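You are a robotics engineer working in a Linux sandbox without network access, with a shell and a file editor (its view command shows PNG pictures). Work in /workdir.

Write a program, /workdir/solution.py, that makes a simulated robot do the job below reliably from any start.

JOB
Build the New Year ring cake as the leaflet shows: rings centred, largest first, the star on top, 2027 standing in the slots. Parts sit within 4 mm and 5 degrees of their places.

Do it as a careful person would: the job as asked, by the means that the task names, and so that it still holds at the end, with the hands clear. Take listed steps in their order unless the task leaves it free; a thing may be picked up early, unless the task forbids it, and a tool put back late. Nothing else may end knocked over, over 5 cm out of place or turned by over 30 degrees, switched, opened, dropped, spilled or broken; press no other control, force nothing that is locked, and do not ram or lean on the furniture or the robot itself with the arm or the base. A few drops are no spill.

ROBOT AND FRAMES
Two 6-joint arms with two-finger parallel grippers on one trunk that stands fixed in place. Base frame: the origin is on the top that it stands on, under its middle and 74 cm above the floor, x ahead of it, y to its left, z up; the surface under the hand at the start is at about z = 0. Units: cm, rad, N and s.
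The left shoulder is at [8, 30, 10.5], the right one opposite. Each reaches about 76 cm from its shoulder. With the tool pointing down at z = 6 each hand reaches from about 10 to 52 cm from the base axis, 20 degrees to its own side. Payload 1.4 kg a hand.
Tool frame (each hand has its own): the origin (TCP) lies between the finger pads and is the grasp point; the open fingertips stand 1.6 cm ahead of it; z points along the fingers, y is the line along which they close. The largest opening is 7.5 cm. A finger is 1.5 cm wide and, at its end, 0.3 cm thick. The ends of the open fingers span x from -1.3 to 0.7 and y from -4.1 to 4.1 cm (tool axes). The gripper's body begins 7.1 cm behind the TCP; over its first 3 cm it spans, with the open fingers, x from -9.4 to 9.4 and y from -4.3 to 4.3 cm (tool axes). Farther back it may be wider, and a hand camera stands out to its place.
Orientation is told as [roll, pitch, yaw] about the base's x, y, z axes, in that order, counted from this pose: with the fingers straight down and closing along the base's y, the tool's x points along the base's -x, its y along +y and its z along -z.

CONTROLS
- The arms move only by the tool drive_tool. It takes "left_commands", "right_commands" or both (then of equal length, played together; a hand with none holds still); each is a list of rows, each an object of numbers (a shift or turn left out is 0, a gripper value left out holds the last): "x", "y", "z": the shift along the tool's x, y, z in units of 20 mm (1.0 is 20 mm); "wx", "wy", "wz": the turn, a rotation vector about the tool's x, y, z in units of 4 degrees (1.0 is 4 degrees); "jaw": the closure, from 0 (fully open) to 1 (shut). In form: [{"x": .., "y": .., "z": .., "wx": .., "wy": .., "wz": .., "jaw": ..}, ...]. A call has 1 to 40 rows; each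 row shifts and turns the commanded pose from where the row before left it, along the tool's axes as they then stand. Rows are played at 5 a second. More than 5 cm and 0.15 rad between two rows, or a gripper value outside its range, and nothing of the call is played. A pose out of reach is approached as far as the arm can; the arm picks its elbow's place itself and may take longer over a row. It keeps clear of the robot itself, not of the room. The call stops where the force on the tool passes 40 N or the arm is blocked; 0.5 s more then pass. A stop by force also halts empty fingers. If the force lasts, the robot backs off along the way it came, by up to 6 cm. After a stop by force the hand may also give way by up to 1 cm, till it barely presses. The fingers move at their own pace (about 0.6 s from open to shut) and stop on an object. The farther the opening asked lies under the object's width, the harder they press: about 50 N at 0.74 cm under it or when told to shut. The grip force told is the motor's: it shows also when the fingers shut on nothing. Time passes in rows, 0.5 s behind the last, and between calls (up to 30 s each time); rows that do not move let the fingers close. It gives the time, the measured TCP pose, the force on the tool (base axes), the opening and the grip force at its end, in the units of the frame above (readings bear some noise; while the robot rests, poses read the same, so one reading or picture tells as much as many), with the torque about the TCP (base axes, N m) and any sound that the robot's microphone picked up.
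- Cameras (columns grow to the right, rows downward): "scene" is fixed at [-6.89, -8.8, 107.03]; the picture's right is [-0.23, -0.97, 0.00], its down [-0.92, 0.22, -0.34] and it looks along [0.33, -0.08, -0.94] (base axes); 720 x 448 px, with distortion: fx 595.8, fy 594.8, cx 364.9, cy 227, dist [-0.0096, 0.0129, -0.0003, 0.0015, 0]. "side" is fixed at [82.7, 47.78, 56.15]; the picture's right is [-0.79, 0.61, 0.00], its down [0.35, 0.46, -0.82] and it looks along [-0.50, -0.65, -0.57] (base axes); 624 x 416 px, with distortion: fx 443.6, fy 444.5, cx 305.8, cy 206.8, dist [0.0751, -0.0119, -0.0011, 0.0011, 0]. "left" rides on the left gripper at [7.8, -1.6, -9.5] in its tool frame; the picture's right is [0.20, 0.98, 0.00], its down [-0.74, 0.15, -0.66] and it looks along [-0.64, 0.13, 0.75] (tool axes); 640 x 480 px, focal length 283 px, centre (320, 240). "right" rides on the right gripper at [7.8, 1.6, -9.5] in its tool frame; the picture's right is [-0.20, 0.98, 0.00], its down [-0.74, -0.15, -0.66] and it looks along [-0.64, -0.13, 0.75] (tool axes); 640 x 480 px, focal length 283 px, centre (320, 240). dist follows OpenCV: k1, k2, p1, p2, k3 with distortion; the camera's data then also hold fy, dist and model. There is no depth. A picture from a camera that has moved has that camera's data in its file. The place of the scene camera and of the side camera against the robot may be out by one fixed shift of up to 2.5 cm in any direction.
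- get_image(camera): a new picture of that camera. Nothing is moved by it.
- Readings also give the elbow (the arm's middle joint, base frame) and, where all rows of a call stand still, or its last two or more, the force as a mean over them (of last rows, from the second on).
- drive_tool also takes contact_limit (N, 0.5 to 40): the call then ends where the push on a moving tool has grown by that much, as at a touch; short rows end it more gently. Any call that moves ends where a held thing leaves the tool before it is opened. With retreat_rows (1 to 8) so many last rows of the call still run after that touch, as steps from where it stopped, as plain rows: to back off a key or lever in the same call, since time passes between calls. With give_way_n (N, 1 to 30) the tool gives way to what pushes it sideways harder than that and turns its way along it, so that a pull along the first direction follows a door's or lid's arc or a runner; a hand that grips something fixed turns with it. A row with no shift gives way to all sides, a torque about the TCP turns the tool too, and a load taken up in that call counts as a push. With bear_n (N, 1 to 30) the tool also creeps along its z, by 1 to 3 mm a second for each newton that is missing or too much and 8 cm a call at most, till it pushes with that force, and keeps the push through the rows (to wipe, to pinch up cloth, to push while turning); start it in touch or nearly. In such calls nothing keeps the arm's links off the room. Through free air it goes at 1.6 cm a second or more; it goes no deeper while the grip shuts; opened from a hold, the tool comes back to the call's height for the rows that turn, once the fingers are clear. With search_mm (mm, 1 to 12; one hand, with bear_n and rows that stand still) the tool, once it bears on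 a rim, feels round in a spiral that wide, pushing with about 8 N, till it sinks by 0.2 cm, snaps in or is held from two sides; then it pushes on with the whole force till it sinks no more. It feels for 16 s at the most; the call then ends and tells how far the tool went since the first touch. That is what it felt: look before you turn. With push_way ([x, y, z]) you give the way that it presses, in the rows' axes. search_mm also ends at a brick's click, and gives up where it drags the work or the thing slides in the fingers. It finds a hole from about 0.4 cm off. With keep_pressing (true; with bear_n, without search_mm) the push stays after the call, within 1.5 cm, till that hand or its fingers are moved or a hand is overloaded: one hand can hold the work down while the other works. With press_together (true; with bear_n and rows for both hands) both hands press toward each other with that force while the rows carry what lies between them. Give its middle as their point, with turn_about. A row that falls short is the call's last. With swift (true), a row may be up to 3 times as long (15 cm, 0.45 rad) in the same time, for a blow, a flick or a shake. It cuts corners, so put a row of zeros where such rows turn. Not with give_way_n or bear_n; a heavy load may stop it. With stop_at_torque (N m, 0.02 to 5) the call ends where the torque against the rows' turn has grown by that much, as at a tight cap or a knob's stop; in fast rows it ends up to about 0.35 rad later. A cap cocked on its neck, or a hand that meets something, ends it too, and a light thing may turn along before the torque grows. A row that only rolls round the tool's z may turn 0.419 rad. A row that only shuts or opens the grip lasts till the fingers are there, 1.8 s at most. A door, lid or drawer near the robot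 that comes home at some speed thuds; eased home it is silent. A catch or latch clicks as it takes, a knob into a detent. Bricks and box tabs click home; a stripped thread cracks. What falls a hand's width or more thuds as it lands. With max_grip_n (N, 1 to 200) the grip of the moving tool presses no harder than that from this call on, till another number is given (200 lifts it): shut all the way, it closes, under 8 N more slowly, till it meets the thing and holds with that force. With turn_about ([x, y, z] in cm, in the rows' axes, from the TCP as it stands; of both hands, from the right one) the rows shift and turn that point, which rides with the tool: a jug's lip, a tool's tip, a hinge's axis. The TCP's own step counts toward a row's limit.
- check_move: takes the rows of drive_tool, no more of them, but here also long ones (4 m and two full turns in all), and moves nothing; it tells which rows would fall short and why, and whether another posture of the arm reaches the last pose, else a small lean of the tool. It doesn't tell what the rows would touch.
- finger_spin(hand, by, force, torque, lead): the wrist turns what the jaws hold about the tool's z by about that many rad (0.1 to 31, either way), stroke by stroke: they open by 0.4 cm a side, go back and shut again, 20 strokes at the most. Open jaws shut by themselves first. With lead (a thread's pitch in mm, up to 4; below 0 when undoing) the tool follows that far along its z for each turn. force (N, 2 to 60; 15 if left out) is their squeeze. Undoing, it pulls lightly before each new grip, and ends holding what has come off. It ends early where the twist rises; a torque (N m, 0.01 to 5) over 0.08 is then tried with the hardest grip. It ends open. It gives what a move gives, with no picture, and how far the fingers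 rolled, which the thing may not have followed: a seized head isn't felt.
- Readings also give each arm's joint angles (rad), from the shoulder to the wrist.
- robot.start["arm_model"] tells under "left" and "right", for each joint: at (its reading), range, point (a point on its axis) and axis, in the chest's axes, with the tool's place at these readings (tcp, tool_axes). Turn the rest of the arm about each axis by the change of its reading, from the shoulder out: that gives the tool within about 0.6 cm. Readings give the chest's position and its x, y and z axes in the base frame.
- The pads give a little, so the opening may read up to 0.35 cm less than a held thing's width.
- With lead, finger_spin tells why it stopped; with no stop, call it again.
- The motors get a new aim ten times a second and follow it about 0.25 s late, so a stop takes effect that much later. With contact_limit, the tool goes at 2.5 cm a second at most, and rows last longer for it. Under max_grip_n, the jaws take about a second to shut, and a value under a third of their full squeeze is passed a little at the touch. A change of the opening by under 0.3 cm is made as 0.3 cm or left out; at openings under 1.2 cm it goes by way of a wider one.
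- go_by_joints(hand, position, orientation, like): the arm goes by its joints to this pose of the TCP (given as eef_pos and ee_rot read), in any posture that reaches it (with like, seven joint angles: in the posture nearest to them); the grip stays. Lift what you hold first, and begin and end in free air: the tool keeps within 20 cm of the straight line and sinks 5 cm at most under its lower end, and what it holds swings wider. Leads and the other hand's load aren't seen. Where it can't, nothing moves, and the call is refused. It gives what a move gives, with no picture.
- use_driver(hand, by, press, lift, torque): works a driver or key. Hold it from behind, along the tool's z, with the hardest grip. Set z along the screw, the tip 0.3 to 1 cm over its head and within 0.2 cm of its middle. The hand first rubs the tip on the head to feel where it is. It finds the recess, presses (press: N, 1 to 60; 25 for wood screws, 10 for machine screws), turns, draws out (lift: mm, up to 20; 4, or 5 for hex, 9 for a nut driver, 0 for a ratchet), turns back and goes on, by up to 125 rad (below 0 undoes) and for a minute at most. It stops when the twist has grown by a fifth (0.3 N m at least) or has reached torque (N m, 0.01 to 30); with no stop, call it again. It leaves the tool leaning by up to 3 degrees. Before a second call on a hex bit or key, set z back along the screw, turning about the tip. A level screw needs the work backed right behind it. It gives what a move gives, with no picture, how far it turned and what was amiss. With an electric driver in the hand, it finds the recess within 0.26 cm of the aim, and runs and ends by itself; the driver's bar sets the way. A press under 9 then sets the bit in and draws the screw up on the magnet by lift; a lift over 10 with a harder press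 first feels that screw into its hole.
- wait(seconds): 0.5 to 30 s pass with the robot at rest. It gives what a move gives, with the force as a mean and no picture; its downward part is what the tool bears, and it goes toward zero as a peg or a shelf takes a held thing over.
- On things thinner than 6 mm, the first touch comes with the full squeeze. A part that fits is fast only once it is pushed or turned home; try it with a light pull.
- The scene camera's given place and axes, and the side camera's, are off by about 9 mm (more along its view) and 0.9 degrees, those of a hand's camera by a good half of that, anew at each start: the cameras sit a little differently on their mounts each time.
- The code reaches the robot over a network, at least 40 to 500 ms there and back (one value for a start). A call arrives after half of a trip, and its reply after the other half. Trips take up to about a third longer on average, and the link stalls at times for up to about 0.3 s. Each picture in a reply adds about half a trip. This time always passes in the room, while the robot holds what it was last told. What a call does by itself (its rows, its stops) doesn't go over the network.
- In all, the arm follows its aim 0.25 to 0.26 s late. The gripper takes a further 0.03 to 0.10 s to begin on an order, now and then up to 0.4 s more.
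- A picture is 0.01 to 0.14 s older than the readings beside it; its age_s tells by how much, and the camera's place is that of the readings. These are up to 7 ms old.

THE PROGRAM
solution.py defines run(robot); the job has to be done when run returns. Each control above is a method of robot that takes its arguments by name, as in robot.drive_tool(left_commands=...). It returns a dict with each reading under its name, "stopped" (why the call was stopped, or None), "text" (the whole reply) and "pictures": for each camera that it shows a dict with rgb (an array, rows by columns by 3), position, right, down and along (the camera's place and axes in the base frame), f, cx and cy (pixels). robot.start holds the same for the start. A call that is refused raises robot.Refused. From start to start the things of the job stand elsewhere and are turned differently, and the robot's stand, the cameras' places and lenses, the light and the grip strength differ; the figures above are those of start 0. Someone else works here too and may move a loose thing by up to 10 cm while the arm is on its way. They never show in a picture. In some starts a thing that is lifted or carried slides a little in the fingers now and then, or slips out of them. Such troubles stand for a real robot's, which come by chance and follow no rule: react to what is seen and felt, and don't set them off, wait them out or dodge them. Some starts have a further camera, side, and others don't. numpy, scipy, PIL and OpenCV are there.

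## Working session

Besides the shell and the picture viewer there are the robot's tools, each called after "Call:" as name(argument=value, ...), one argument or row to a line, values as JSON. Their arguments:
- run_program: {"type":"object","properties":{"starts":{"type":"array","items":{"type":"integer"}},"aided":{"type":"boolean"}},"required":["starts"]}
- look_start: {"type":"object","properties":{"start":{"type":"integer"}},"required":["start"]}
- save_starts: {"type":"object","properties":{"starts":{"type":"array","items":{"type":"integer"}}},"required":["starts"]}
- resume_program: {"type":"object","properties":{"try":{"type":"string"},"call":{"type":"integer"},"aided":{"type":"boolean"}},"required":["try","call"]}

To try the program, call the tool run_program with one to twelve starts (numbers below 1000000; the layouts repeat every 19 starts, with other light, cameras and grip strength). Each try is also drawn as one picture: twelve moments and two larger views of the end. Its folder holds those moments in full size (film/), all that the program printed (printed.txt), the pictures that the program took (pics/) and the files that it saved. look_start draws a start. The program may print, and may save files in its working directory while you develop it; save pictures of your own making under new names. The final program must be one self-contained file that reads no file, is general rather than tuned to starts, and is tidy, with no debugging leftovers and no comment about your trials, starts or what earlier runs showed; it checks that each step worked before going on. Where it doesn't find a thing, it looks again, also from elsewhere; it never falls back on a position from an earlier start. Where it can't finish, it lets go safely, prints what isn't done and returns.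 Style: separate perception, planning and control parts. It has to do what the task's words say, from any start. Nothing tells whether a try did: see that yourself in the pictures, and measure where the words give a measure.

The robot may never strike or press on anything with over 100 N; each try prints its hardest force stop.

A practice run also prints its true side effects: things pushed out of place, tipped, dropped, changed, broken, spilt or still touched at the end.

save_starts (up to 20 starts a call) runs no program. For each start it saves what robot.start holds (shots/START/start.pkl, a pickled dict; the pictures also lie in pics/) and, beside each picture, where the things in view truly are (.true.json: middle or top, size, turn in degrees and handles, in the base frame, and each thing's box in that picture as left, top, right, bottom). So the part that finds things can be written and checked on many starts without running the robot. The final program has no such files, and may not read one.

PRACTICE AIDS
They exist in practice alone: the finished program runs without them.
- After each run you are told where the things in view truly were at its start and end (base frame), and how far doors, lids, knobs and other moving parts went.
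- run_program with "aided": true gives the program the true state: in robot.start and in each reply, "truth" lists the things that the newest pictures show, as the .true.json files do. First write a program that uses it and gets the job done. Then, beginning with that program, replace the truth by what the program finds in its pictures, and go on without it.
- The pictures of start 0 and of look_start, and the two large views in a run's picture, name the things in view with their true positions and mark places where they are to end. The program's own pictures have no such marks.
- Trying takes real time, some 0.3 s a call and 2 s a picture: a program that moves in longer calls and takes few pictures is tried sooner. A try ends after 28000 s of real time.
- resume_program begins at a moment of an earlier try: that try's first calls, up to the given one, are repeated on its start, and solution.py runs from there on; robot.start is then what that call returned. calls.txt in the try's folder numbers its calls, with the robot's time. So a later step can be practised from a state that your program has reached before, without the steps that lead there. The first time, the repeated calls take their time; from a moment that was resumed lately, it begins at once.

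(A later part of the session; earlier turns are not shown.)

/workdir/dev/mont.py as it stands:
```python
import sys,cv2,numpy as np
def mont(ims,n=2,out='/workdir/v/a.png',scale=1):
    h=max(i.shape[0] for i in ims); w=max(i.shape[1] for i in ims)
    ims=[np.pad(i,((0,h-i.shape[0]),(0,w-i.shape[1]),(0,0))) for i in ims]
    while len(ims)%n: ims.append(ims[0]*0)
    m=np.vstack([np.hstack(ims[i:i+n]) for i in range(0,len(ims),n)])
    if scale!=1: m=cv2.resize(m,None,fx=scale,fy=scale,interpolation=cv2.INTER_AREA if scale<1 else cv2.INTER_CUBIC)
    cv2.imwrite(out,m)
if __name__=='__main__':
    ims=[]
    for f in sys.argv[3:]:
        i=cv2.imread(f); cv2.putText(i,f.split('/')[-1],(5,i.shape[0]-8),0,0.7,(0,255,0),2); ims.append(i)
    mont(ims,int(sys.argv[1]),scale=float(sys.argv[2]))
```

```bash
cd /workdir && cat src/70_arm.py dev/t_common.py dev/t4.py dev/show.py
```

```text
# ======================================================================================
# Control: one arm
# ======================================================================================


class Arm:
    """Moves one arm to true tool poses, leading each joint by what its friction takes."""

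    FRICTION = np.array([0.005, 0.005, 0.011, 0.010, 0.010, 0.008])
    LOAD_FRICTION = np.array([0.0, 0.25, 0.0, 0.0, 0.0, 0.0])
    PRESLIDE = np.array([0.0032, 0.001, 0.0005, 0.0015, 0.003, 0.0015])

    def __init__(self, robot, side):
        self.robot = robot
        self.side = side
        self.foot = shift(*robot.start["arm_model"][side]["point"][0][:2])
        self.calibration = Calibration(self.foot, nominal_mount(side))
        self.friction = self.FRICTION
        self.note(robot.start)
        self.aim = self.readings

    def note(self, reply):
        pose = shift(*reply[f"{self.side}_eef_pos"])
        pose[:3, :3] = Rotation.from_euler("xyz", reply[f"{self.side}_ee_rot"]).as_matrix()
        self.readings = backward(inverse(self.foot) @ pose @ FINGERS_DOWN)
        self.opening = reply[f"{self.side}_gripper_width"]

    @property
    def tool(self):
        return self.calibration.tool(self.readings)

    @property
    def joints(self):
        return self.calibration.true_joints(self.readings)

    def solve(self, tools):
        return backward(inverse(self.calibration.base()) @ tools)

    def anchor(self, readings):
        """Gives the arm an absolute aim, from which later rows count."""
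        pose = self.foot @ forward(readings) @ FINGERS_DOWN
        angles = Rotation.from_matrix(pose[:3, :3]).as_euler("xyz")
        self.note(self.robot.go_by_joints(hand=self.side, position=origin(pose).tolist(),
                                          orientation=angles.tolist()))
        self.aim = readings

    def play(self, rows, **options):
        for first in range(0, len(rows), 40):
            reply = self.robot.drive_tool(**{f"{self.side}_commands": rows[first:first + 40]},
                                          **options)
            self.note(reply)
            if reply["stopped"]:
                self.aim = self.readings
                raise Trouble(f"the {self.side} arm was stopped: {reply['stopped']}")

    def load_factor(self, readings):
        return 1 + self.LOAD_FRICTION * np.abs(gravity_torques(readings))

    def follow(self, path, opening=None):
        """Runs through true joint angles, one row for each."""
        wanted = self.calibration.readings(np.asarray(path))
        steps = np.diff([self.readings, *wanted], axis=0)
        lead, aims = self.aim - self.readings, [self.aim]
        for readings, step, band in zip(wanted, steps, self.friction * self.load_factor(wanted)):
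            stuck = np.abs(readings - self.readings) < 0.025
            full = np.sign(step) * np.maximum(band, stuck * np.sign(step) * lead)
            lead = full + (lead - full) * np.exp(-np.abs(step) / self.PRESLIDE)
            aims.append(readings + lead)
        poses = forward(aims)
        moves = to_step(inverse(poses[:-1]) @ poses[1:]) / np.repeat([2.0, np.radians(4)], 3)
        rows = [dict(zip(("x", "y", "z", "wx", "wy", "wz"), move.tolist())) for move in moves]
        if opening is not None:
            rows[0]["jaw"] = float(np.clip(1 - opening / FULL_OPENING, 0, 1))
        self.aim = aims[-1]
        self.play(rows)
        return steps[-3:].sum(0)

    def travel(self, corners, opening=None, speed=3.0, learn=True):
        """Goes through postures on straight lines in joint space, easing in and out."""
        corners = np.array([self.joints, *corners])
        dense = np.vstack([np.linspace(a, b, 20, endpoint=False)
                           for a, b in zip(corners, corners[1:])] + [corners[-1:]])
        poses = forward(dense)
        moves = to_step(inverse(poses[:-1]) @ poses[1:])
        way = np.r_[0, np.cumsum(np.maximum(length(moves[:, :3]), 32 * length(moves[:, 3:])))]
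        count = int(np.ceil(way[-1] / speed)) + 3
        pace = np.minimum(1, np.minimum((np.arange(count) + 1) / 2,
                                        0.14 * (count - np.arange(count)) ** 1.5))
        marks = np.cumsum(pace) / pace.sum() * way[-1]
        path = np.stack([np.interp(marks, way, column) for column in dense.T], -1)
        last = self.follow(path, opening)
        if learn:
            met = np.sign(last) * (self.aim - self.readings) / self.load_factor(self.readings)
            met = np.clip(met, 0.4 * self.FRICTION, 2.0 * self.FRICTION)
            self.friction = self.friction + 0.15 * (met - self.friction) * (np.abs(last) > 0.015)

    def line(self, tool, opening=None, speed=1.5, learn=True):
        """Goes straight to a tool pose."""
        corners = self.solve(between(self.tool, tool, np.linspace(0, 1, 5)[1:]))
        if joint_margin(corners).min() < -0.2:
            raise Trouble(f"the {self.side} arm cannot reach")
        self.travel(corners, opening, speed, learn)

    def settle(self, tool, tolerance=0.08, tries=4):
        """Works the joints to where the tool is within tolerance (cm) of the pose."""
        for _ in range(tries):
            error = to_step(inverse(tool) @ self.tool)
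            if length(error[:3]) < tolerance and length(error[3:]) < 0.015:
                break
            now, goal = self.joints, self.solve(tool)
            goal = np.where(np.abs(goal - now) > 0.0008, goal, now)
            self.follow([(now + goal) / 2, goal])

    def set_opening(self, opening, **options):
        jaw = float(np.clip(1 - opening / FULL_OPENING, 0, 1))
        self.play([{"jaw": jaw}], **options)

    def picture(self):
        return self.robot.get_image(camera=self.side)["pictures"][self.side]

    def look(self):
        view = View(self.picture(), self.calibration.camera(self.readings))
        view.hide_hand(self.tool, self.opening)
        return view


class Trouble(Exception):
    """A step did not go as it should."""


import pickle, builtins
np.set_printoptions(precision=2, suppress=True, linewidth=170)
_f = open('trace.txt', 'w')
def tr(*a): builtins.print(*a, file=_f, flush=True)
LOG = []; FRIC = []; LAST = {}
_note = Arm.note
def note(self, reply):
    _note(self, reply); LAST.update(reply)
Arm.note = note
_follow = Arm.follow
def follow(self, path, opening=None):
    q0, a0 = self.readings, self.aim
    r = _follow(self, path, opening)
    FRIC.append(dict(side=self.side, q0=q0, a0=a0, want=self.calibration.readings(np.asarray(path)), aim=self.aim, q=self.readings, t=LAST['time'], F=LAST[self.side + '_ft_force'], M=LAST[self.side + '_torque'], fr=self.friction))
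    return r
Arm.follow = follow
def truth_parts(tt):
    parts = [Ring(i) for i in range(10)] + [Star()] + [Figure(d, i) for i, d in enumerate('2027')]
    twos = [t for t in tt if 'two' in t['name']]
    for p in parts:
        if isinstance(p, Ring): t = [t for t in tt if 'ring' in t['name'] and abs(t['size'][0] - 2 * p.radius) < .3][0]
        elif isinstance(p, Star): t = [t for t in tt if 'star' in t['name']][0]
        elif p.digit == '2': t = twos.pop(0)
        else: t = [t for t in tt if {'0': 'zero', '7': 'seven'}[p.digit] in t['name']][0]
        p.pose = upright(*t['centre'][:2], t['foot_top_z'][0], np.radians(t['yaw'] + 90)); p.t = t; p.i = tt.index(t)
    B = [t for t in tt if 'board' in t['name']][0]
    return upright(*B['centre'][:2], 0, np.radians(B['yaw'] + 90)), parts
def surround(board, parts, skip=None):
    cols = [c for p in parts if p is not skip for c in p.columns()] + [(0, 0, 5, 200), (6, 30, 5.5, 14), (6, -30, 5.5, 14)]
    pts = np.vstack([(circle(12) * r)[:, :2] + (x, y) for x, y, r, _ in cols] + [apply(board, [(12.5, 11, 0), (12.5, -11, 0)])[:, :2], [(-15, 65), (-15, -65), (30, 45), (30, -45)]])
    return Surroundings(np.array(cols), ConvexHull(pts).equations)
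def snap(arm, tag, **kw):
    pic = arm.picture()
    LOG.append(dict(tag=tag, side=arm.side, pic=pic, q=arm.readings, cam=arm.calibration.camera(arm.readings), tool=arm.tool, opening=arm.opening, truth=LAST.get('truth'), **kw))
    return pic
def park(arm):
    s = 1 if arm.side == 'left' else -1
    up = raised(arm, arm.joints, 24)
    arm.travel([up, np.array([s * 1.75, -0.2, 1.7, 1.3, np.pi / 2, 0])], speed=4.0)
def calibrate(arm, board, around):
    shots = []
    for q in plan_calibration(arm, board, around):
        arm.travel(plan_route(arm, q, around, 7.5), speed=4.0)
        shots.append((arm.readings, snap(arm, 'cal')))
    M, sh = measure_mount([p for _, p in shots], arm.side, arm.opening)
    c = arm.calibration = Calibration(arm.foot, M); F = []
    for q, p in shots:
        v = View(p, c.camera(q)); v.hide_hand(c.tool(q), 7.5)
        f = measure_board(v, board, 3 if c.sightings else 7); F.append(round(float(f.share), 2))
        if f.share > .55 and f.count > 70: c.learn(q, board @ inverse(f.pose) @ v.pose, board, f.covariance)
    tr('cal', sh, origin(M), F, c.values[:2], np.degrees(c.values[2:8]))

ARMS = []
def run(robot):
    try: main(robot)
    finally: pickle.dump(dict(log=LOG, fric=FRIC, start=robot.start, cal={a.side: (a.calibration.seen_mount, a.calibration.values) for a in ARMS}), open('log.pkl', 'wb'))
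def prelude(robot, both=False):
    L, R = Arm(robot, 'left'), Arm(robot, 'right'); ARMS.extend([L, R])
    board, parts = truth_parts(robot.wait(seconds=0.5)['truth'])
    for a in (L, R):
        a.anchor(raised(a, a.joints, 16)); park(a)
    snap(R, 'park'); LOG[-1]['pic'] = robot.get_image(camera='scene')['pictures']['scene']
    if both: calibrate(L, board, surround(board, parts)); park(L)
    calibrate(R, board, surround(board, parts))
    return L, R, board, parts
def locate_ring(a, p, tag):
    v = View(snap(a, tag, part=p.i), a.calibration.camera(a.readings)); v.hide_hand(a.tool, a.opening)
    f = fit_outline(v, RingModel(p.radius), p.pose, [1, 1, .3, .006, .006, .01], (12, 8, 4, 3, 2))
    return levelled(f.pose, f.pose[2, 3])
def main(robot):
    L, a, board, parts = prelude(robot)
    plan = {0: [(1.05, 6)] * 3 + [(1.05, 7)] * 3 + [(1.05, 8)] * 3, 2: [(0, 6)] * 3 + [(.8, 6)] * 3 + [(.8, 7)] * 3, 1: [(1.1, 8)] * 3 + [(1.1, 10)] * 3 + [(1.05, 10)] * 3}
    for i, modes in plan.items():
        p = parts[i]
        t = plan_transfer(a, p, p.goal(board), surround(board, parts, p)); rel = inverse(shift(*origin(p.pose))) @ t.take
        a.travel(plan_route(a, a.solve(standing_back(t.take)), surround(board, parts), p.opening), opening=p.opening)
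        P = locate_ring(a, p, 'before'); T = lifted(shift(*origin(P)[:2], .4) @ rel, -.1)
        a.line(lifted(T, 1.6)); a.settle(lifted(T, 1.6), .15); a.line(T); a.settle(T, .12)
        for k, (asked, force) in enumerate(modes):
            S = []
            def st(): S.append('%.2f/%-2.0f' % (a.opening, LAST['right_grip_force']))
            t0 = LAST['time']; a.set_opening(asked, max_grip_n=force); st(); dt = LAST['time'] - t0
            if k == 0 and i == 0: tr([l for l in LAST['text'].split('\n') if not l.startswith(('left', 'right_j', 'right_e', 'chest'))])
            for n in range(7): a.note(robot.wait(seconds=0.5)); st()
            tr(i, (asked, force), '%.1f' % dt, ' '.join(S))
            a.set_opening(2.6); a.note(robot.wait(seconds=1.5))
        a.line(lifted(T)); a.line(standing_back(T)); snap(a, 'after', part=p.i)
import sys,pickle,cv2
from mont import mont
D=pickle.load(open(f'../runs/{sys.argv[1]}/log.pkl','rb'))
L=D['log']
if len(sys.argv)==2: print([(i,e['tag']) for i,e in enumerate(L)])
else:
    ims=[]
    for i in sys.argv[4:]:
        e=L[int(i)];im=e['pic']['rgb'][:,:,::-1].copy();cv2.putText(im,f"{i} {e['tag']}",(5,470),0,.8,(0,255,0),2);ims.append(im)
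    mont(ims,int(sys.argv[2]),scale=float(sys.argv[3]))
```

View /workdir/start0/pics/000_scene.png

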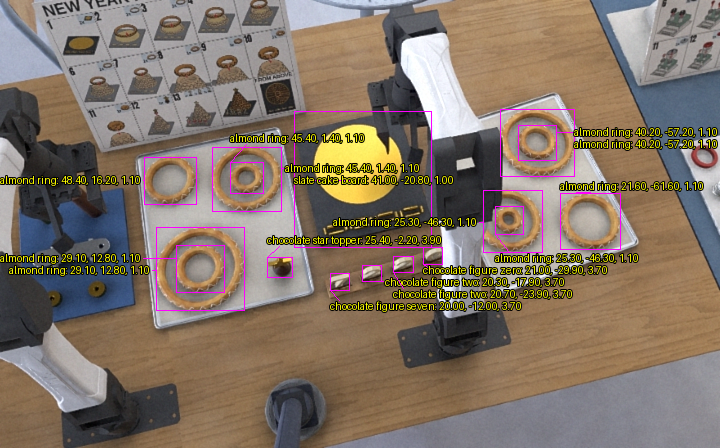

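View /workdir/start0/pics/000_side.png

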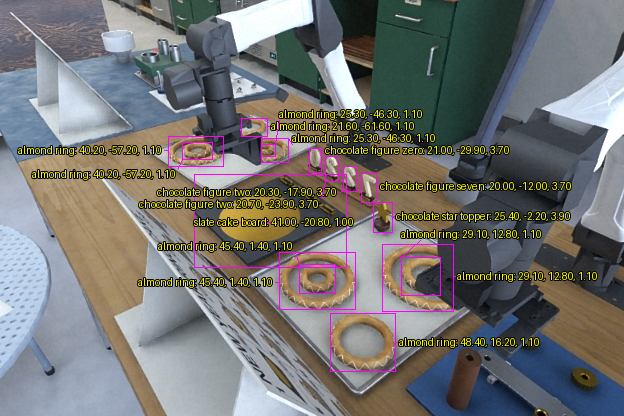

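```bash
cd /workdir && cat dev/t3.py dev/t2.py dev/b2.py dev/b4.py dev/b8.py dev/mont.py; ls runs; ls shots/0 shots/0/pics; cat shots/0/pics/000_scene.true.json | head -c 3000
```

```text
MODES = [(0, 4), (0, 5), (0, 6), (0, 7), (1.25, 200), (1.15, 200), (1.05, 200), (0.95, 200)]
def main(robot):
    L, a, board, parts = prelude(robot)
    off = int(os.environ.get('X', 0)) + int(abs(hash(tuple(np.round(origin(parts[11].pose), 1)))) % 8)
    for k, i in enumerate((0, 2, 1, 3, 4)):
        p = parts[i]; asked, force = MODES[(off + 3 * k) % 8]
        t = plan_transfer(a, p, p.goal(board), surround(board, parts, p)); rel = inverse(shift(*origin(p.pose))) @ t.take
        a.travel(plan_route(a, a.solve(standing_back(t.take)), surround(board, parts), p.opening), opening=p.opening)
        P = locate_ring(a, p, 'before'); T = lifted(shift(*origin(P)) @ rel, -.1)
        a.line(lifted(T, 1.6)); a.settle(lifted(T, 1.6), .15); a.line(T); a.settle(T, .12)
        S = []
        def st(): S.append('%.2f/%.0f' % (a.opening, LAST['right_grip_force']))
        def tl(): S.append('T%d' % LAST['truth'][p.i]['tilt'])
        a.set_opening(asked, max_grip_n=force); st()
        for n in range(4): a.note(robot.wait(seconds=0.5)); st()
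        try:
            a.line(lifted(T, 2.2)); S.append('up'); st(); tl()
            for n in range(3): a.note(robot.wait(seconds=2)); st(); tl()
            snap(a, 'lift', part=p.i)
            a.line(T, learn=False); st()
        except Trouble as e: tr(e)
        a.set_opening(3.0)
        a.line(lifted(T)); a.line(standing_back(T)); snap(a, 'after', part=p.i)
        tr('ring', i, (asked, force), 'dz %.2f' % (P[2, 3] - .4), ' '.join(S))
import os
def run(robot):
    try: main(robot)
    finally: pickle.dump(dict(log=LOG, fric=FRIC, start=robot.start, cal={a.side: (a.calibration.seen_mount, a.calibration.values) for a in ARMS}), open('log.pkl', 'wb'))
ARMS = []
def main(robot):
    L, R = Arm(robot, 'left'), Arm(robot, 'right'); ARMS.extend([L, R])
    board, parts = truth_parts(robot.wait(seconds=0.5)['truth'])
    for a in (L, R):
        a.anchor(raised(a, a.joints, 16)); park(a)
    a = R
    calibrate(a, board, surround(board, parts))
    p = parts[0]
    def st(tag):
        tt = LAST['truth'][p.i]
        tr('  ', tag, LAST['time'], tt['centre'], tt['size'], 'tilt', tt['tilt'], tt['foot_top_z'], 'w', a.opening, LAST['right_grip_force'], LAST.get('right_mean force'))
    first = True
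    for force in (5, 6.5, 8, 12, 20, 40, 5):
        tt = LAST['truth'][p.i]; p.pose = upright(*tt['centre'][:2], .4, 0)
        t = plan_transfer(a, p, p.goal(board), surround(board, parts, p)); T = lifted(t.take, -.15)
        if first: a.travel(plan_route(a, a.solve(standing_back(T)), surround(board, parts), p.opening), opening=p.opening); first = False
        a.line(lifted(T, 1.8)); a.settle(lifted(T, 1.8)); snap(a, 'before%g' % force); a.line(T); a.settle(T)
        tr('force', force, 'tip', apply(a.tool, FINGER['tip'])[2])
        a.set_opening(0, max_grip_n=force); st('shut')
        for i in range(3): a.note(robot.wait(seconds=0.5)); st('wait')
        try:
            a.line(lifted(T, 2.2)); st('lift')
            a.note(robot.wait(seconds=4)); st('wait'); snap(a, 'lift%g' % force)
            a.line(T, learn=False)
        except Trouble as e: tr(e)
        a.set_opening(3.0); st('open')
    a.line(lifted(T, 1.8)); snap(a, 'after')
from lib import *
exec(open('t_common.py').read())
import time,json,glob
def truth(s):
    T={}
    for f in glob.glob(f'../shots/{s}/pics/*.true.json'):
        for t in json.load(open(f))['things']: T[(t['name'],tuple(t['centre']),tuple(t['size']))]=t
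    return list(T.values())
class Rb: pass
if __name__=='__main__':
  for s in range(19):
    r=Rb();r.start=pickle.load(open(f'../shots/{s}/start.pkl','rb'))
    try: board,parts=truth_parts(truth(s))
    except Exception as e: print(s,'missing');continue
    A=[Arm(r,'right'),Arm(r,'left')];out=[];t0=time.time()
    ncal=[len(plan_calibration(a,board,surround(board,parts))) for a in A]
    for p in parts:
        ts=[plan_transfer(a,p,p.goal(board),surround(board,parts,p)) for a in A]
        t=min(ts,key=lambda t:t.cost)
        out.append('%s%.1f/%d'%(t.arm.side[0],t.cost,round(10*tilt_of(t.take@FINGERS_DOWN))))
        p.pose=p.goal(board)
    print(s,'%.0fs'%(time.time()-t0),' '.join(out))
from lib import *
import pickle
from mont import mont
np.set_printoptions(precision=2,suppress=True,linewidth=170)
def view_of(e):
    v=View(e['pic'],e['cam']);v.hide_hand(e['tool'],e['opening']);return v
def draw(v,model,pose,im=None,k=2,col=(0,255,0)):
    if im is None: im=cv2.resize(v.rgb[:,:,::-1].astype('u1'),None,fx=k,fy=k,interpolation=cv2.INTER_CUBIC)
    o=model.outline(apply(inverse(pose),v.eye));px=v.pixels(apply(pose,o.points))
    for p,s in zip(px,v.shows(px)):
        if s: cv2.circle(im,tuple(((p+.5)*k-.5).round().astype(int).tolist()),1,col,-1)
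    return im
if __name__=='__main__':
  obs=[]
  for run,idx in (('007_start16',(10,11,17,18)),('007_start5',(10,11)),('008_start16',(9,))):
    L=pickle.load(open(f'../runs/{run}/log.pkl','rb'))['log']
    for i in idx:
        v=view_of(L[i])
        for t in L[i]['truth']:
            if 'ring' in t['name'] and t['foot_top_z'][0]==.4:
                P=shift(*t['centre'][:2],.4);m=RingModel(t['size'][0]/2)
                if length(origin(P)-v.eye)>27: continue
                f=fit_outline(v,m,P,[1,1,1,.1,.1,.01],(12,8,4,3,2))
                if f.count>50:
                    print(run,i,t['size'][0],f.count,round(f.share,2),origin(f.pose)-origin(P),np.degrees(tilt_of(f.pose)).round(1));obs.append((v,t['size'][0]/2,f.pose))
  def meas(prof):
    out=[]
    for v,r,P in obs:
        m=RingModel(r,prof);o=m.outline(apply(inverse(P),v.eye));ok=v.shows(v.pixels(apply(P,o.points)));px,n=o.seen_in(v,P);d,g=m.edges(v,o,px,n,3);ok&=g
        out.append((ok,(px+n*d[:,None])[ok],n[ok]))
    return out
  x=np.array([.8,2.6,.8,.7])
  for it in range(3):
    M=meas(ring_profile(*x))
    def F(y):
        o=[]
        for i,((v,r,P),(ok,t,n)) in enumerate(zip(obs,M)):
            Pi=P@from_step(np.r_[y[4+5*i:9+5*i],0]);ol=RingModel(r,ring_profile(*y[:4])).outline(apply(inverse(P),v.eye))
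            o.append(((v.pixels(apply(Pi,ol.points[ok]))-t)*n).sum(1)); o.append([(Pi[2,3]-.4)/.1,*(Pi[:2,2]/.005)])
        return np.concatenate(o)
    s=least_squares(F,np.r_[x,np.zeros(5*len(obs))],loss='cauchy',f_scale=.6,max_nfev=10,x_scale='jac');x=s.x[:4]
    obs=[(v,r,P@from_step(np.r_[s.x[4+5*i:9+5*i],0])) for i,(v,r,P) in enumerate(obs)]
    print(x,np.median(np.abs(s.fun)),[round(P[2,3],2) for _,_,P in obs])
  v=obs[0][0];im=None
  for vv,r,P in obs:
    if vv is v: im=draw(v,RingModel(r,ring_profile(*x)),P,im,3)
  mont([im[:900]],1)
from b4 import *
import sys
def fitsq(v,r,P,s0=1,Ls=(10,6,4,3,2),tilt=.002):
    x=np.r_[np.zeros(5),s0];m=RingModel(r)
    def A(x): return P@from_step(np.r_[x[:5],0])@np.diag([1,x[5],1,1])
    for Lr in Ls:
        o=m.outline(apply(np.linalg.inv(A(x)),v.eye));px,n=o.seen_in(v,A(x));d,ok=m.edges(v,o,px,n,Lr);ok&=v.shows(px);t=px+n*d[:,None]
        s=least_squares(lambda x:np.r_[((v.pixels(apply(A(x),o.points))-t)*n).sum(1)[ok],x[3:5]/tilt/10],x,loss='cauchy',f_scale=max(.6,Lr/5),x_scale=[1,1,1,.1,.1,.1]);x=s.x
    return A(x),x,(np.abs(s.fun)<1.2).mean(),ok.sum()
if __name__=='__main__':
  for run in sys.argv[1:]:
    L=pickle.load(open(f'../runs/{run}/log.pkl','rb'))['log'];out=[]
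    for e in L:
        if e['tag'] in('before','after'):
            v=view_of(e);t=e['truth'][e['part']];P=upright(*t['centre'][:2],.4,yaw_of(e['tool']))
            A,x,sh,n=fitsq(v,t['size'][0]/2,P,tilt=.0002)
            out.append(('| %.1f '%t['size'][0] if e['tag']=='before' else '')+'%.3f'%x[5])
    print(run,' '.join(out))
import sys,cv2,numpy as np
def mont(ims,n=2,out='/workdir/v/a.png',scale=1):
    h=max(i.shape[0] for i in ims); w=max(i.shape[1] for i in ims)
    ims=[np.pad(i,((0,h-i.shape[0]),(0,w-i.shape[1]),(0,0))) for i in ims]
    while len(ims)%n: ims.append(ims[0]*0)
    m=np.vstack([np.hstack(ims[i:i+n]) for i in range(0,len(ims),n)])
    if scale!=1: m=cv2.resize(m,None,fx=scale,fy=scale,interpolation=cv2.INTER_AREA if scale<1 else cv2.INTER_CUBIC)
    cv2.imwrite(out,m)
if __name__=='__main__':
    ims=[]
    for f in sys.argv[3:]:
        i=cv2.imread(f); cv2.putText(i,f.split('/')[-1],(5,i.shape[0]-8),0,0.7,(0,255,0),2); ims.append(i)
    mont(ims,int(sys.argv[1]),scale=float(sys.argv[2]))
002_start2
003_start0
004_start11
004_start2
004_start3
005_start16
006_start4
007_start16
007_start5
008_start16
009_start0
009_start17
009_start5
009_start8
010_start5
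010_start8
shots/0:
pics
start.pkl

shots/0/pics:
000_left.json
000_left.png
000_left.true.json
000_right.json
000_right.png
000_right.true.json
000_scene.json
000_scene.png
000_scene.true.json
000_side.json
000_side.png
000_side.true.json
{"time_s": 0.0, "things": [{"name": "slate cake board", "centre": [41.0, -20.8, 1.0], "size": [22.0, 25.0, 1.9], "yaw": -89.0, "tilt": 0, "foot_top_z": [0.0, 1.9], "box": [294, 111, 431, 247]}, {"name": "almond ring", "centre": [29.1, 12.8, 1.1], "size": [16.0, 16.0, 1.4], "yaw": -90.0, "tilt": 0, "foot_top_z": [0.4, 1.8], "box": [156, 227, 244, 310]}, {"name": "almond ring", "centre": [40.2, -57.2, 1.1], "size": [14.8, 14.8, 1.4], "yaw": -83.0, "tilt": 0, "foot_top_z": [0.4, 1.8], "box": [500, 109, 574, 176]}, {"name": "almond ring", "centre": [45.4, 1.4, 1.1], "size": [13.6, 13.6, 1.4], "yaw": -90.0, "tilt": 0, "foot_top_z": [0.4, 1.8], "box": [212, 147, 281, 211]}, {"name": "almond ring", "centre": [25.3, -46.3, 1.1], "size": [12.4, 12.4, 1.4], "yaw": -83.0, "tilt": 0, "foot_top_z": [0.4, 1.8], "box": [483, 190, 542, 252]}, {"name": "almond ring", "centre": [21.6, -61.6, 1.1], "size": [11.2, 11.2, 1.4], "yaw": -83.0, "tilt": 0, "foot_top_z": [0.4, 1.8], "box": [560, 193, 620, 249]}, {"name": "almond ring", "centre": [48.4, 16.2, 1.1], "size": [10.0, 10.0, 1.4], "yaw": -90.0, "tilt": 0, "foot_top_z": [0.4, 1.8], "box": [144, 157, 196, 204]}, {"name": "almond ring", "centre": [29.1, 12.8, 1.1], "size": [8.8, 8.8, 1.4], "yaw": -90.0, "tilt": 0, "foot_top_z": [0.4, 1.8], "box": [176, 245, 224, 292]}, {"name": "almond ring", "centre": [40.2, -57.2, 1.1], "size": [7.6, 7.6, 1.4], "yaw": -83.0, "tilt": 0, "foot_top_z": [0.4, 1.8], "box": [518, 125, 556, 160]}, {"name": "almond ring", "centre": [45.4, 1.4, 1.1], "size": [6.4, 6.4, 1.4], "yaw":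 -90.0, "tilt": 0, "foot_top_z": [0.4, 1.8], "box": [230, 162, 263, 193]}, {"name": "almond ring", "centre": [25.3, -46.3, 1.1], "size": [5.2, 5.2, 1.4], "yaw": -83.0, "tilt": 0, "foot_top_z": [0.4, 1.8], "box": [495, 206, 523, 234]}, {"name": "chocolate star topper", "centre": [25.4, -2.2, 3.9], "size": [4.4, 3.4, 6.9], "yaw": -90.0, "tilt": 0, "foot_top_z": [0.4, 7.3], "box": [267, 257, 292, 277]}, {"name": "chocolate figure two", "centre": [20.3, -17.9, 3.7], "size": [3.5, 0.8, 5.8], "yaw": -87.0, "tilt": 0, "foot_top_z": [0.8, 6.6], "box": [362, 265, 381, 281]}, {"name": "chocolate figure zero", "centre": [21.0, -29.9, 3.7], "size": [3.4, 0.8, 5.9], "yaw": -87.0, "tilt": 0, "foot_top_z": [0.8, 6.7], "box": [423, 247, 442, 264]}, {"name": "chocolate figure two", "centre": [20.7, -23.9, 3.7], "size": [3.5, 0.8, 5.8], "yaw": -87.0, "tilt": 0, "foot_top_z": [0.8, 6.6], "box": [393, 256, 413, 272]}, {"name": "chocolate figure seven", "centre": [20.0, -12.0, 3.7], "size": [3.5, 0.8, 5.8], "yaw": -87.0, "tilt": 0, "foot_top_z": [0.8, 6.6], "box": [330, 273, 349, 290]}]}
```

```bash
cd /workdir/dev && python3 show.py 009_start8; python3 show.py 007_start16; python3 show.py 005_start16 2>&1 | head -3; python3 - <<'E'
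import cv2,pickle
from mont import mont
ims=[]
for s in (0,2,6):
    d=pickle.load(open(f'../shots/{s}/start.pkl','rb'))
    ims.append(d['pictures']['scene']['rgb'][:,:,::-1].copy())
im=ims[0][0:170,20:330]
mont([cv2.resize(im,None,fx=4.5,fy=4.5,interpolation=cv2.INTER_CUBIC)],1)
E
```

```text
[(0, 'park'), (1, 'cal'), (2, 'cal'), (3, 'cal'), (4, 'cal'), (5, 'cal'), (6, 'cal'), (7, 'cal'), (8, 'cal'), (9, 'cal'), (10, 'before'), (11, 'lift'), (12, 'after'), (13, 'before'), (14, 'lift'), (15, 'after'), (16, 'before'), (17, 'after'), (18, 'before'), (19, 'lift'), (20, 'after'), (21, 'before'), (22, 'lift'), (23, 'after')]
[(0, 'park'), (1, 'cal'), (2, 'cal'), (3, 'cal'), (4, 'cal'), (5, 'cal'), (6, 'cal'), (7, 'cal'), (8, 'cal'), (9, 'cal'), (10, 'look'), (11, 'near'), (12, 'shut'), (13, 'lift'), (14, 'over'), (15, 'put'), (16, 'done'), (17, 'look'), (18, 'near'), (19, 'shut'), (20, 'lift')]
[(0, 'slots'), (1, 'slots'), (2, 'slots'), (3, 'slots'), (4, 'figs'), (5, 'figs'), (6, 'figs'), (7, 'figs'), (8, 'figs'), (9, 'figs'), (10, 'star'), (11, 'star'), (12, 'star'), (13, 'star'), (14, 'star'), (15, 'ring'), (16, 'ring'), (17, 'ring'), (18, 'figs'), (19, 'star'), (20, 'star')]
```

View /workdir/v/a.png

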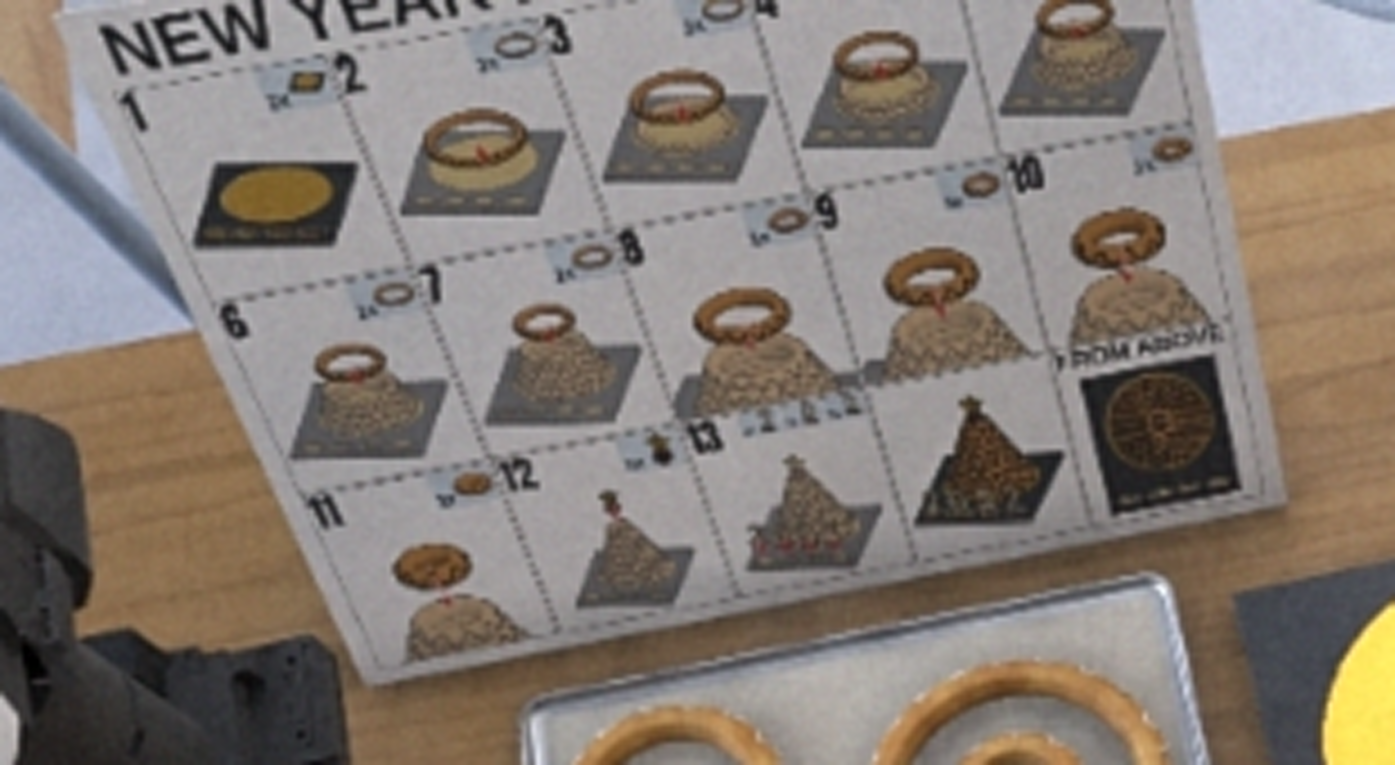

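```bash
cd /workdir/dev && python3 show.py 007_start16 3 0.9 11 12 13 14 15 16; cat ../runs/010_start8/trace.txt; cat ../runs/009_start8/trace.txt;  cat ../runs/009_start5/trace.txt; cat ../runs/008_start16/trace.txt | cut -c1-150 | head -40
```

```text
cal 0.9680851063829787 [ 7.64  1.83 -9.41] [0.99, 0.84, 0.91, 0.93, 0.93, 0.89, 0.85, 0.99, 0.99] [0.29 0.05] [-0.16  0.33  0.89  0.89  0.14 -0.89]
['time: 59.1', 'right_ft_force: [0.5, 3.8, 7.0]', 'right_mean force: [0.33, 3.47, 7.1]', 'right_torque: [-0.21, 0.06, -0.04]', 'right_gripper_width: 1.43', 'right_grip_force: 2.5', "right joints allow a turn about the tool's z of: [2.269, -1.745]"]
0 (1.05, 6) 2.5 1.43/2  1.43/3  1.43/3  1.43/3  1.43/3  1.43/2  1.43/2  1.43/3 
0 (1.05, 6) 1.6 1.43/6  1.40/4  1.34/3  1.34/3  1.34/3  1.34/3  1.34/3  1.34/3 
0 (1.05, 6) 1.6 1.46/6  1.37/17 1.37/3  1.37/2  1.37/3  1.37/2  1.37/3  1.37/3 
0 (1.05, 7) 1.6 1.43/7  1.34/4  1.29/6  1.29/5  1.29/5  1.29/6  1.29/5  1.29/5 
0 (1.05, 7) 2.2 1.37/4  1.37/3  1.37/3  1.37/3  1.34/2  1.34/3  1.34/4  1.34/4 
0 (1.05, 7) 1.6 1.43/6  1.34/3  1.34/4  1.34/4  1.34/4  1.34/4  1.34/4  1.34/3 
0 (1.05, 8) 1.6 1.46/6  1.34/7  1.29/6  1.29/5  1.29/5  1.29/5  1.29/5  1.29/5 
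0 (1.05, 8) 2.1 1.34/6  1.34/5  1.32/4  1.32/4  1.32/4  1.32/4  1.26/8  1.26/7 
0 (1.05, 8) 1.6 1.46/5  1.34/6  1.34/4  1.32/4  1.32/4  1.32/4  1.32/4  1.32/4 
2 (0, 6) 2.0 1.29/6  1.23/4  1.12/2  1.15/4  1.15/4  1.15/6  1.15/5  1.15/5 
2 (0, 6) 1.5 1.34/4  1.23/4  1.23/4  1.20/3  1.20/3  1.20/3  1.20/3  1.20/3 
2 (0, 6) 2.5 1.23/3  1.23/2  1.23/2  1.23/2  1.23/2  1.23/3  1.23/2  1.23/2 
2 (0.8, 6) 2.3 1.23/5  1.20/4  1.18/3  1.18/3  1.18/3  1.18/3  1.18/4  1.18/3 
2 (0.8, 6) 2.3 1.20/5  1.18/4  1.18/4  1.18/3  1.18/4  1.18/4  1.18/3  1.18/3 
2 (0.8, 6) 2.1 1.26/2  1.26/2  1.23/2  1.23/2  1.23/3  1.20/4  1.20/2  1.20/3 
2 (0.8, 7) 2.4 1.23/4  1.20/3  1.20/3  1.18/4  1.18/4  1.18/3  1.18/4  1.18/4 
2 (0.8, 7) 2.3 1.23/4  1.20/4  1.20/3  1.20/2  1.18/4  1.18/4  1.18/4  1.18/4 
2 (0.8, 7) 2.3 1.23/4  1.20/3  1.20/3  1.20/3  1.18/4  1.18/4  1.18/4  1.18/4 
1 (1.1, 8) 2.0 1.34/8  1.29/5  1.26/5  0.95/49 1.76/3  1.09/0  1.09/0  1.09/1 
1 (1.1, 8) 2.1 1.12/0  1.12/0  1.12/0  1.12/0  1.12/0  1.12/0  1.12/0  1.12/0 
1 (1.1, 8) 1.6 1.09/2  1.06/1  1.06/1  1.04/2  1.04/1  1.04/1  1.04/1  1.04/1 
1 (1.1, 10) 2.1 1.34/0  1.34/0  1.65/0  1.62/0  1.34/0  1.29/0  1.29/0  1.60/0 
1 (1.1, 10) 1.6 1.09/0  1.09/0  1.09/1  1.09/0  1.09/1  1.09/0  1.09/0  1.09/0 
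1 (1.1, 10) 1.3 1.12/0  1.12/0  1.12/0  1.12/0  1.12/0  1.12/0  1.12/0  1.12/0 
1 (1.05, 10) 1.3 1.12/0  1.12/0  1.12/0  1.12/0  1.12/0  1.12/0  1.12/0  1.12/0 
1 (1.05, 10) 1.4 1.12/0  1.12/0  1.12/0  1.12/0  1.12/0  1.12/0  1.12/0  1.12/0 
1 (1.05, 10) 1.4 1.12/0  1.12/0  1.12/0  1.12/0  1.12/0  1.12/0  1.12/0  1.12/0 
cal 0.9680851063829787 [ 7.63  1.84 -9.41] [0.99, 0.84, 0.92, 0.94, 0.93, 0.89, 0.83, 0.99, 0.99] [0.31 0.07] [-0.13  0.36  0.74  0.79  0.14 -0.91]
ring 0 (0.95, 200) dz 0.37 1.18/19 1.09/16 1.09/10 1.09/10 1.09/10 up 1.09/9 T1 1.06/10 T1 1.06/9 T1 1.06/9 T1 1.06/10
ring 2 (0, 6) dz 0.10 1.29/6 1.26/4 1.12/4 1.15/4 1.15/5 up 1.15/5 T1 1.15/6 T1 1.15/5 T1 1.15/5 T1 1.15/5
the right arm was stopped: stopped in row 1 (right hand): the held thing left the tool; the commanded pose is now the measured one
ring 1 (1.15, 200) dz -0.03 1.29/13 1.20/9 0.98/50 1.15/1 1.15/1
ring 3 (0, 4) dz -0.21 1.51/3 1.43/3 1.43/2 1.43/2 1.43/2 up 1.43/3 T6 1.43/3 T10 1.43/3 T10 1.43/3 T10 1.34/3
ring 4 (0, 7) dz 0.12 1.46/6 1.37/3 1.34/4 1.34/4 1.34/4 up 1.34/4 T0 1.34/4 T0 1.34/4 T0 1.34/4 T0 1.34/4
cal 0.9893617021276596 [ 8.16  1.02 -9.5 ] [0.99, 0.84, 0.93, 0.91, 0.92, 0.86, 1.0, 0.86, 0.94] [0.34 0.28] [ 0.02  0.02  0.33  0.67  0.47 -3.16]
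ring 0 (0, 4) dz 0.08 1.32/5 1.27/3 1.16/3 1.16/4 1.16/3 up 1.19/4 T8 1.19/4 T8 1.19/4 T8 1.19/4 T8 1.16/3
the right arm was stopped: stopped in row 5 (right hand): the held thing left the tool; the commanded pose is now the measured one
ring 2 (0, 7) dz -0.04 1.27/3 1.24/2 1.24/2 1.24/2 1.24/2
ring 1 (1.05, 200) dz -0.11 1.24/12 1.13/7 1.13/5 1.13/5 1.13/6 up 1.13/5 T3 1.13/5 T3 1.13/5 T3 1.13/6 T3 1.13/5
ring 3 (0, 5) dz -0.20 1.35/7 1.30/4 1.27/4 1.16/29 1.19/4 up 1.19/4 T3 1.19/5 T4 1.19/5 T4 1.19/4 T4 1.19/4
the right arm was stopped: stopped in row 1 (right hand): the held thing left the tool; the commanded pose is now the measured one
ring 4 (1.25, 200) dz -0.07 1.43/8 1.30/6 1.24/0 1.24/0 1.24/0
cal 0.9574468085106383 [ 8.06  2.12 -9.68] [0.8, 0.72, 0.84, 0.91, 0.88, 0.85, 1.0, 0.82, 0.96] [ 0.8  -0.04] [-0.25  0.23  0.67  1.41 -0.54 -1.81]
force 5 tip 0.5938119498712615
   shut 59.5 [28.5, 13.1, 1.1] [16.0, 16.0, 1.4] tilt 0 [0.4, 1.8] w 1.26 7.5 [0.69, 0.89, 0.26]
   wait 60.6 [28.5, 13.0, 1.1] [16.0, 16.0, 1.4] tilt 0 [0.4, 1.8] w 1.22 4.1 [0.32, 1.22, 0.18]
   wait 61.7 [28.5, 13.0, 1.1] [16.0, 16.0, 1.4] tilt 0 [0.4, 1.8] w 1.2 3.4 [0.78, 1.23, 0.31]
   wait 62.7 [28.5, 13.0, 1.1] [16.0, 16.0, 1.4] tilt 0 [0.4, 1.8] w 1.1 17.4 [-0.84, -0.21, 0.02]
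   lift 64.3 [28.5, 13.0, 2.5] [16.0, 16.0, 1.4] tilt 4 [1.0, 3.9] w 1.09 4.8 [-0.84, -0.21, 0.02]
   wait 68.9 [28.5, 13.0, 2.5] [16.0, 16.0, 1.4] tilt 4 [1.0, 4.0] w 1.09 5.9 [-2.98, -4.21, -2.99]
   open 71.5 [28.5, 13.0, 1.1] [16.0, 16.0, 1.4] tilt 0 [0.4, 1.8] w 2.98 0.0 [0.89, 0.45, 1.62]
force 6.5 tip 0.9865273841612976
   shut 90.7 [14.6, 10.2, 1.4] [16.0, 16.0, 1.4] tilt 2 [0.3, 2.5] w 1.36 3.6 [1.09, 3.87, 3.94]
   wait 91.8 [14.6, 10.2, 1.4] [16.0, 16.0, 1.4] tilt 2 [0.3, 2.5] w 1.34 2.2 [0.94, 3.27, 3.49]
   wait 92.8 [14.6, 10.2, 1.4] [16.0, 16.0, 1.4] tilt 2 [0.3, 2.5] w 1.34 2.8 [1.08, 3.46, 3.4]
   wait 93.9 [14.6, 10.2, 1.4] [16.0, 16.0, 1.4] tilt 2 [0.3, 2.5] w 1.34 2.4 [0.74, 3.05, 3.46]
   lift 95.5 [14.3, 9.9, 2.0] [16.0, 16.0, 1.4] tilt 5 [0.4, 3.7] w 1.34 2.7 [0.74, 3.05, 3.46]
   wait 100.1 [14.3, 9.9, 2.1] [16.0, 16.0, 1.4] tilt 5 [0.4, 3.7] w 1.31 4.2 [-2.28, -5.72, -2.3]
   open 103.1 [14.5, 9.9, 1.5] [16.0, 16.0, 1.4] tilt 3 [0.3, 2.6] w 2.99 0.0 [0.79, 1.63, 0.64]
force 8 tip 0.6811283800261383
   shut 118.1 [14.4, 9.9, 1.4] [16.0, 16.0, 1.4] tilt 3 [0.3, 2.6] w 1.41 8.7 [-0.02, -0.29, 1.41]
   wait 119.2 [14.4, 9.9, 1.4] [16.0, 16.0, 1.4] tilt 2 [0.3, 2.6] w 1.33 5.0 [-0.82, -1.87, 1.22]
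   wait 120.3 [14.5, 9.8, 1.4] [16.0, 16.0, 1.4] tilt 2 [0.3, 2.6] w 1.25 4.7 [0.12, 0.15, 1.89]
   wait 121.3 [14.5, 9.8, 1.4] [16.0, 16.0, 1.4] tilt 2 [0.3, 2.6] w 1.25 4.7 [-0.09, -0.19, 1.96]
   lift 122.9 [14.8, 9.8, 2.3] [16.0, 16.0, 1.4] tilt 4 [1.0, 3.7] w 1.26 4.9 [-0.09, -0.19, 1.96]
   wait 127.5 [14.9, 9.8, 2.3] [16.0, 16.0, 1.4] tilt 4 [0.9, 3.7] w 1.25 4.5 [-0.01, 0.54, -3.06]
   open 130.1 [14.7, 9.9, 1.4] [16.0, 16.0, 1.4] tilt 2 [0.3, 2.6] w 2.94 0.0 [1.98, 4.14, 3.2]
force 12 tip 0.7038355077794298
   shut 143.1 [14.7, 10.1, 1.4] [16.0, 16.0, 1.4] tilt 2 [0.3, 2.6] w 1.38 7.4 [-1.16, -2.02, 0.01]
   wait 144.2 [14.8, 10.0, 1.4] [16.0, 16.0, 1.4] tilt 2 [0.3, 2.6] w 1.22 9.1 [-1.47, -2.66, 0.1]
   wait 145.2 [14.8, 10.0, 1.4] [16.0, 16.0, 1.4] tilt 2 [0.3, 2.5] w 1.18 7.2 [-1.52, -1.79, 0.1]
   wait 146.3 [14.8, 10.0, 1.4] [16.0, 16.0, 1.4] tilt 2 [0.3, 2.5] w 1.18 7.1 [-1.08, -2.05, 0.13]
   lift 148.0 [15.3, 10.0, 2.9] [16.0, 16.0, 1.4] tilt 1 [2.0, 3.8] w 1.06 36.5 [-1.08, -2.05, 0.13]
   wait 152.5 [15.3, 10.0, 2.9] [16.0, 16.0, 1.4] tilt 2 [1.9, 3.9] w 1.04 9.1 [1.11, 1.6, -2.73]
   open 155.6 [14.6, 10.3, 1.4] [16.0, 16.0, 1.4] tilt 2 [0.3, 2.6] w 2.94 0.0 [0.58, 0.98, 0.68]
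force 20 tip 0.6391530786288904
   shut 165.7 [14.7, 10.5, 1.4] [16.0, 16.0, 1.4] tilt 2 [0.3, 2.6] w 1.15 18.3 [0.01, 1.15, 2.92]
   wait 166.8 [14.8, 10.5, 1.4] [16.0, 16.0, 1.4] tilt 2 [0.3, 2.5] w 0.99 19.8 [-0.09, 1.1, 2.93]
   wait 167.8 [14.8, 10.4, 1.4] [16.0, 16.0, 1.4] tilt 2 [0.3, 2.5] w 0.99 18.9 [-0.22, 0.62, 2.19]
   wait 168.9 [14.8, 10.3, 1.4] [16.0, 16.0, 1.4] tilt 2 [0.3, 2.5] w 0.99 19.8 [-0.3, 0.41, 2.17]
   lift 171.0 [15.3, 10.5, 3.2] [16.0, 16.0, 1.4] tilt 1 [2.3, 4.1] w 0.8 28.8 [-0.3, 0.41, 2.17]
   wait 175.6 [15.4, 10.5, 3.1] [16.0, 16.0, 1.4] tilt 1 [2.3, 4.0] w 0.62 19.3 [0.55, 2.68, -2.28]
```

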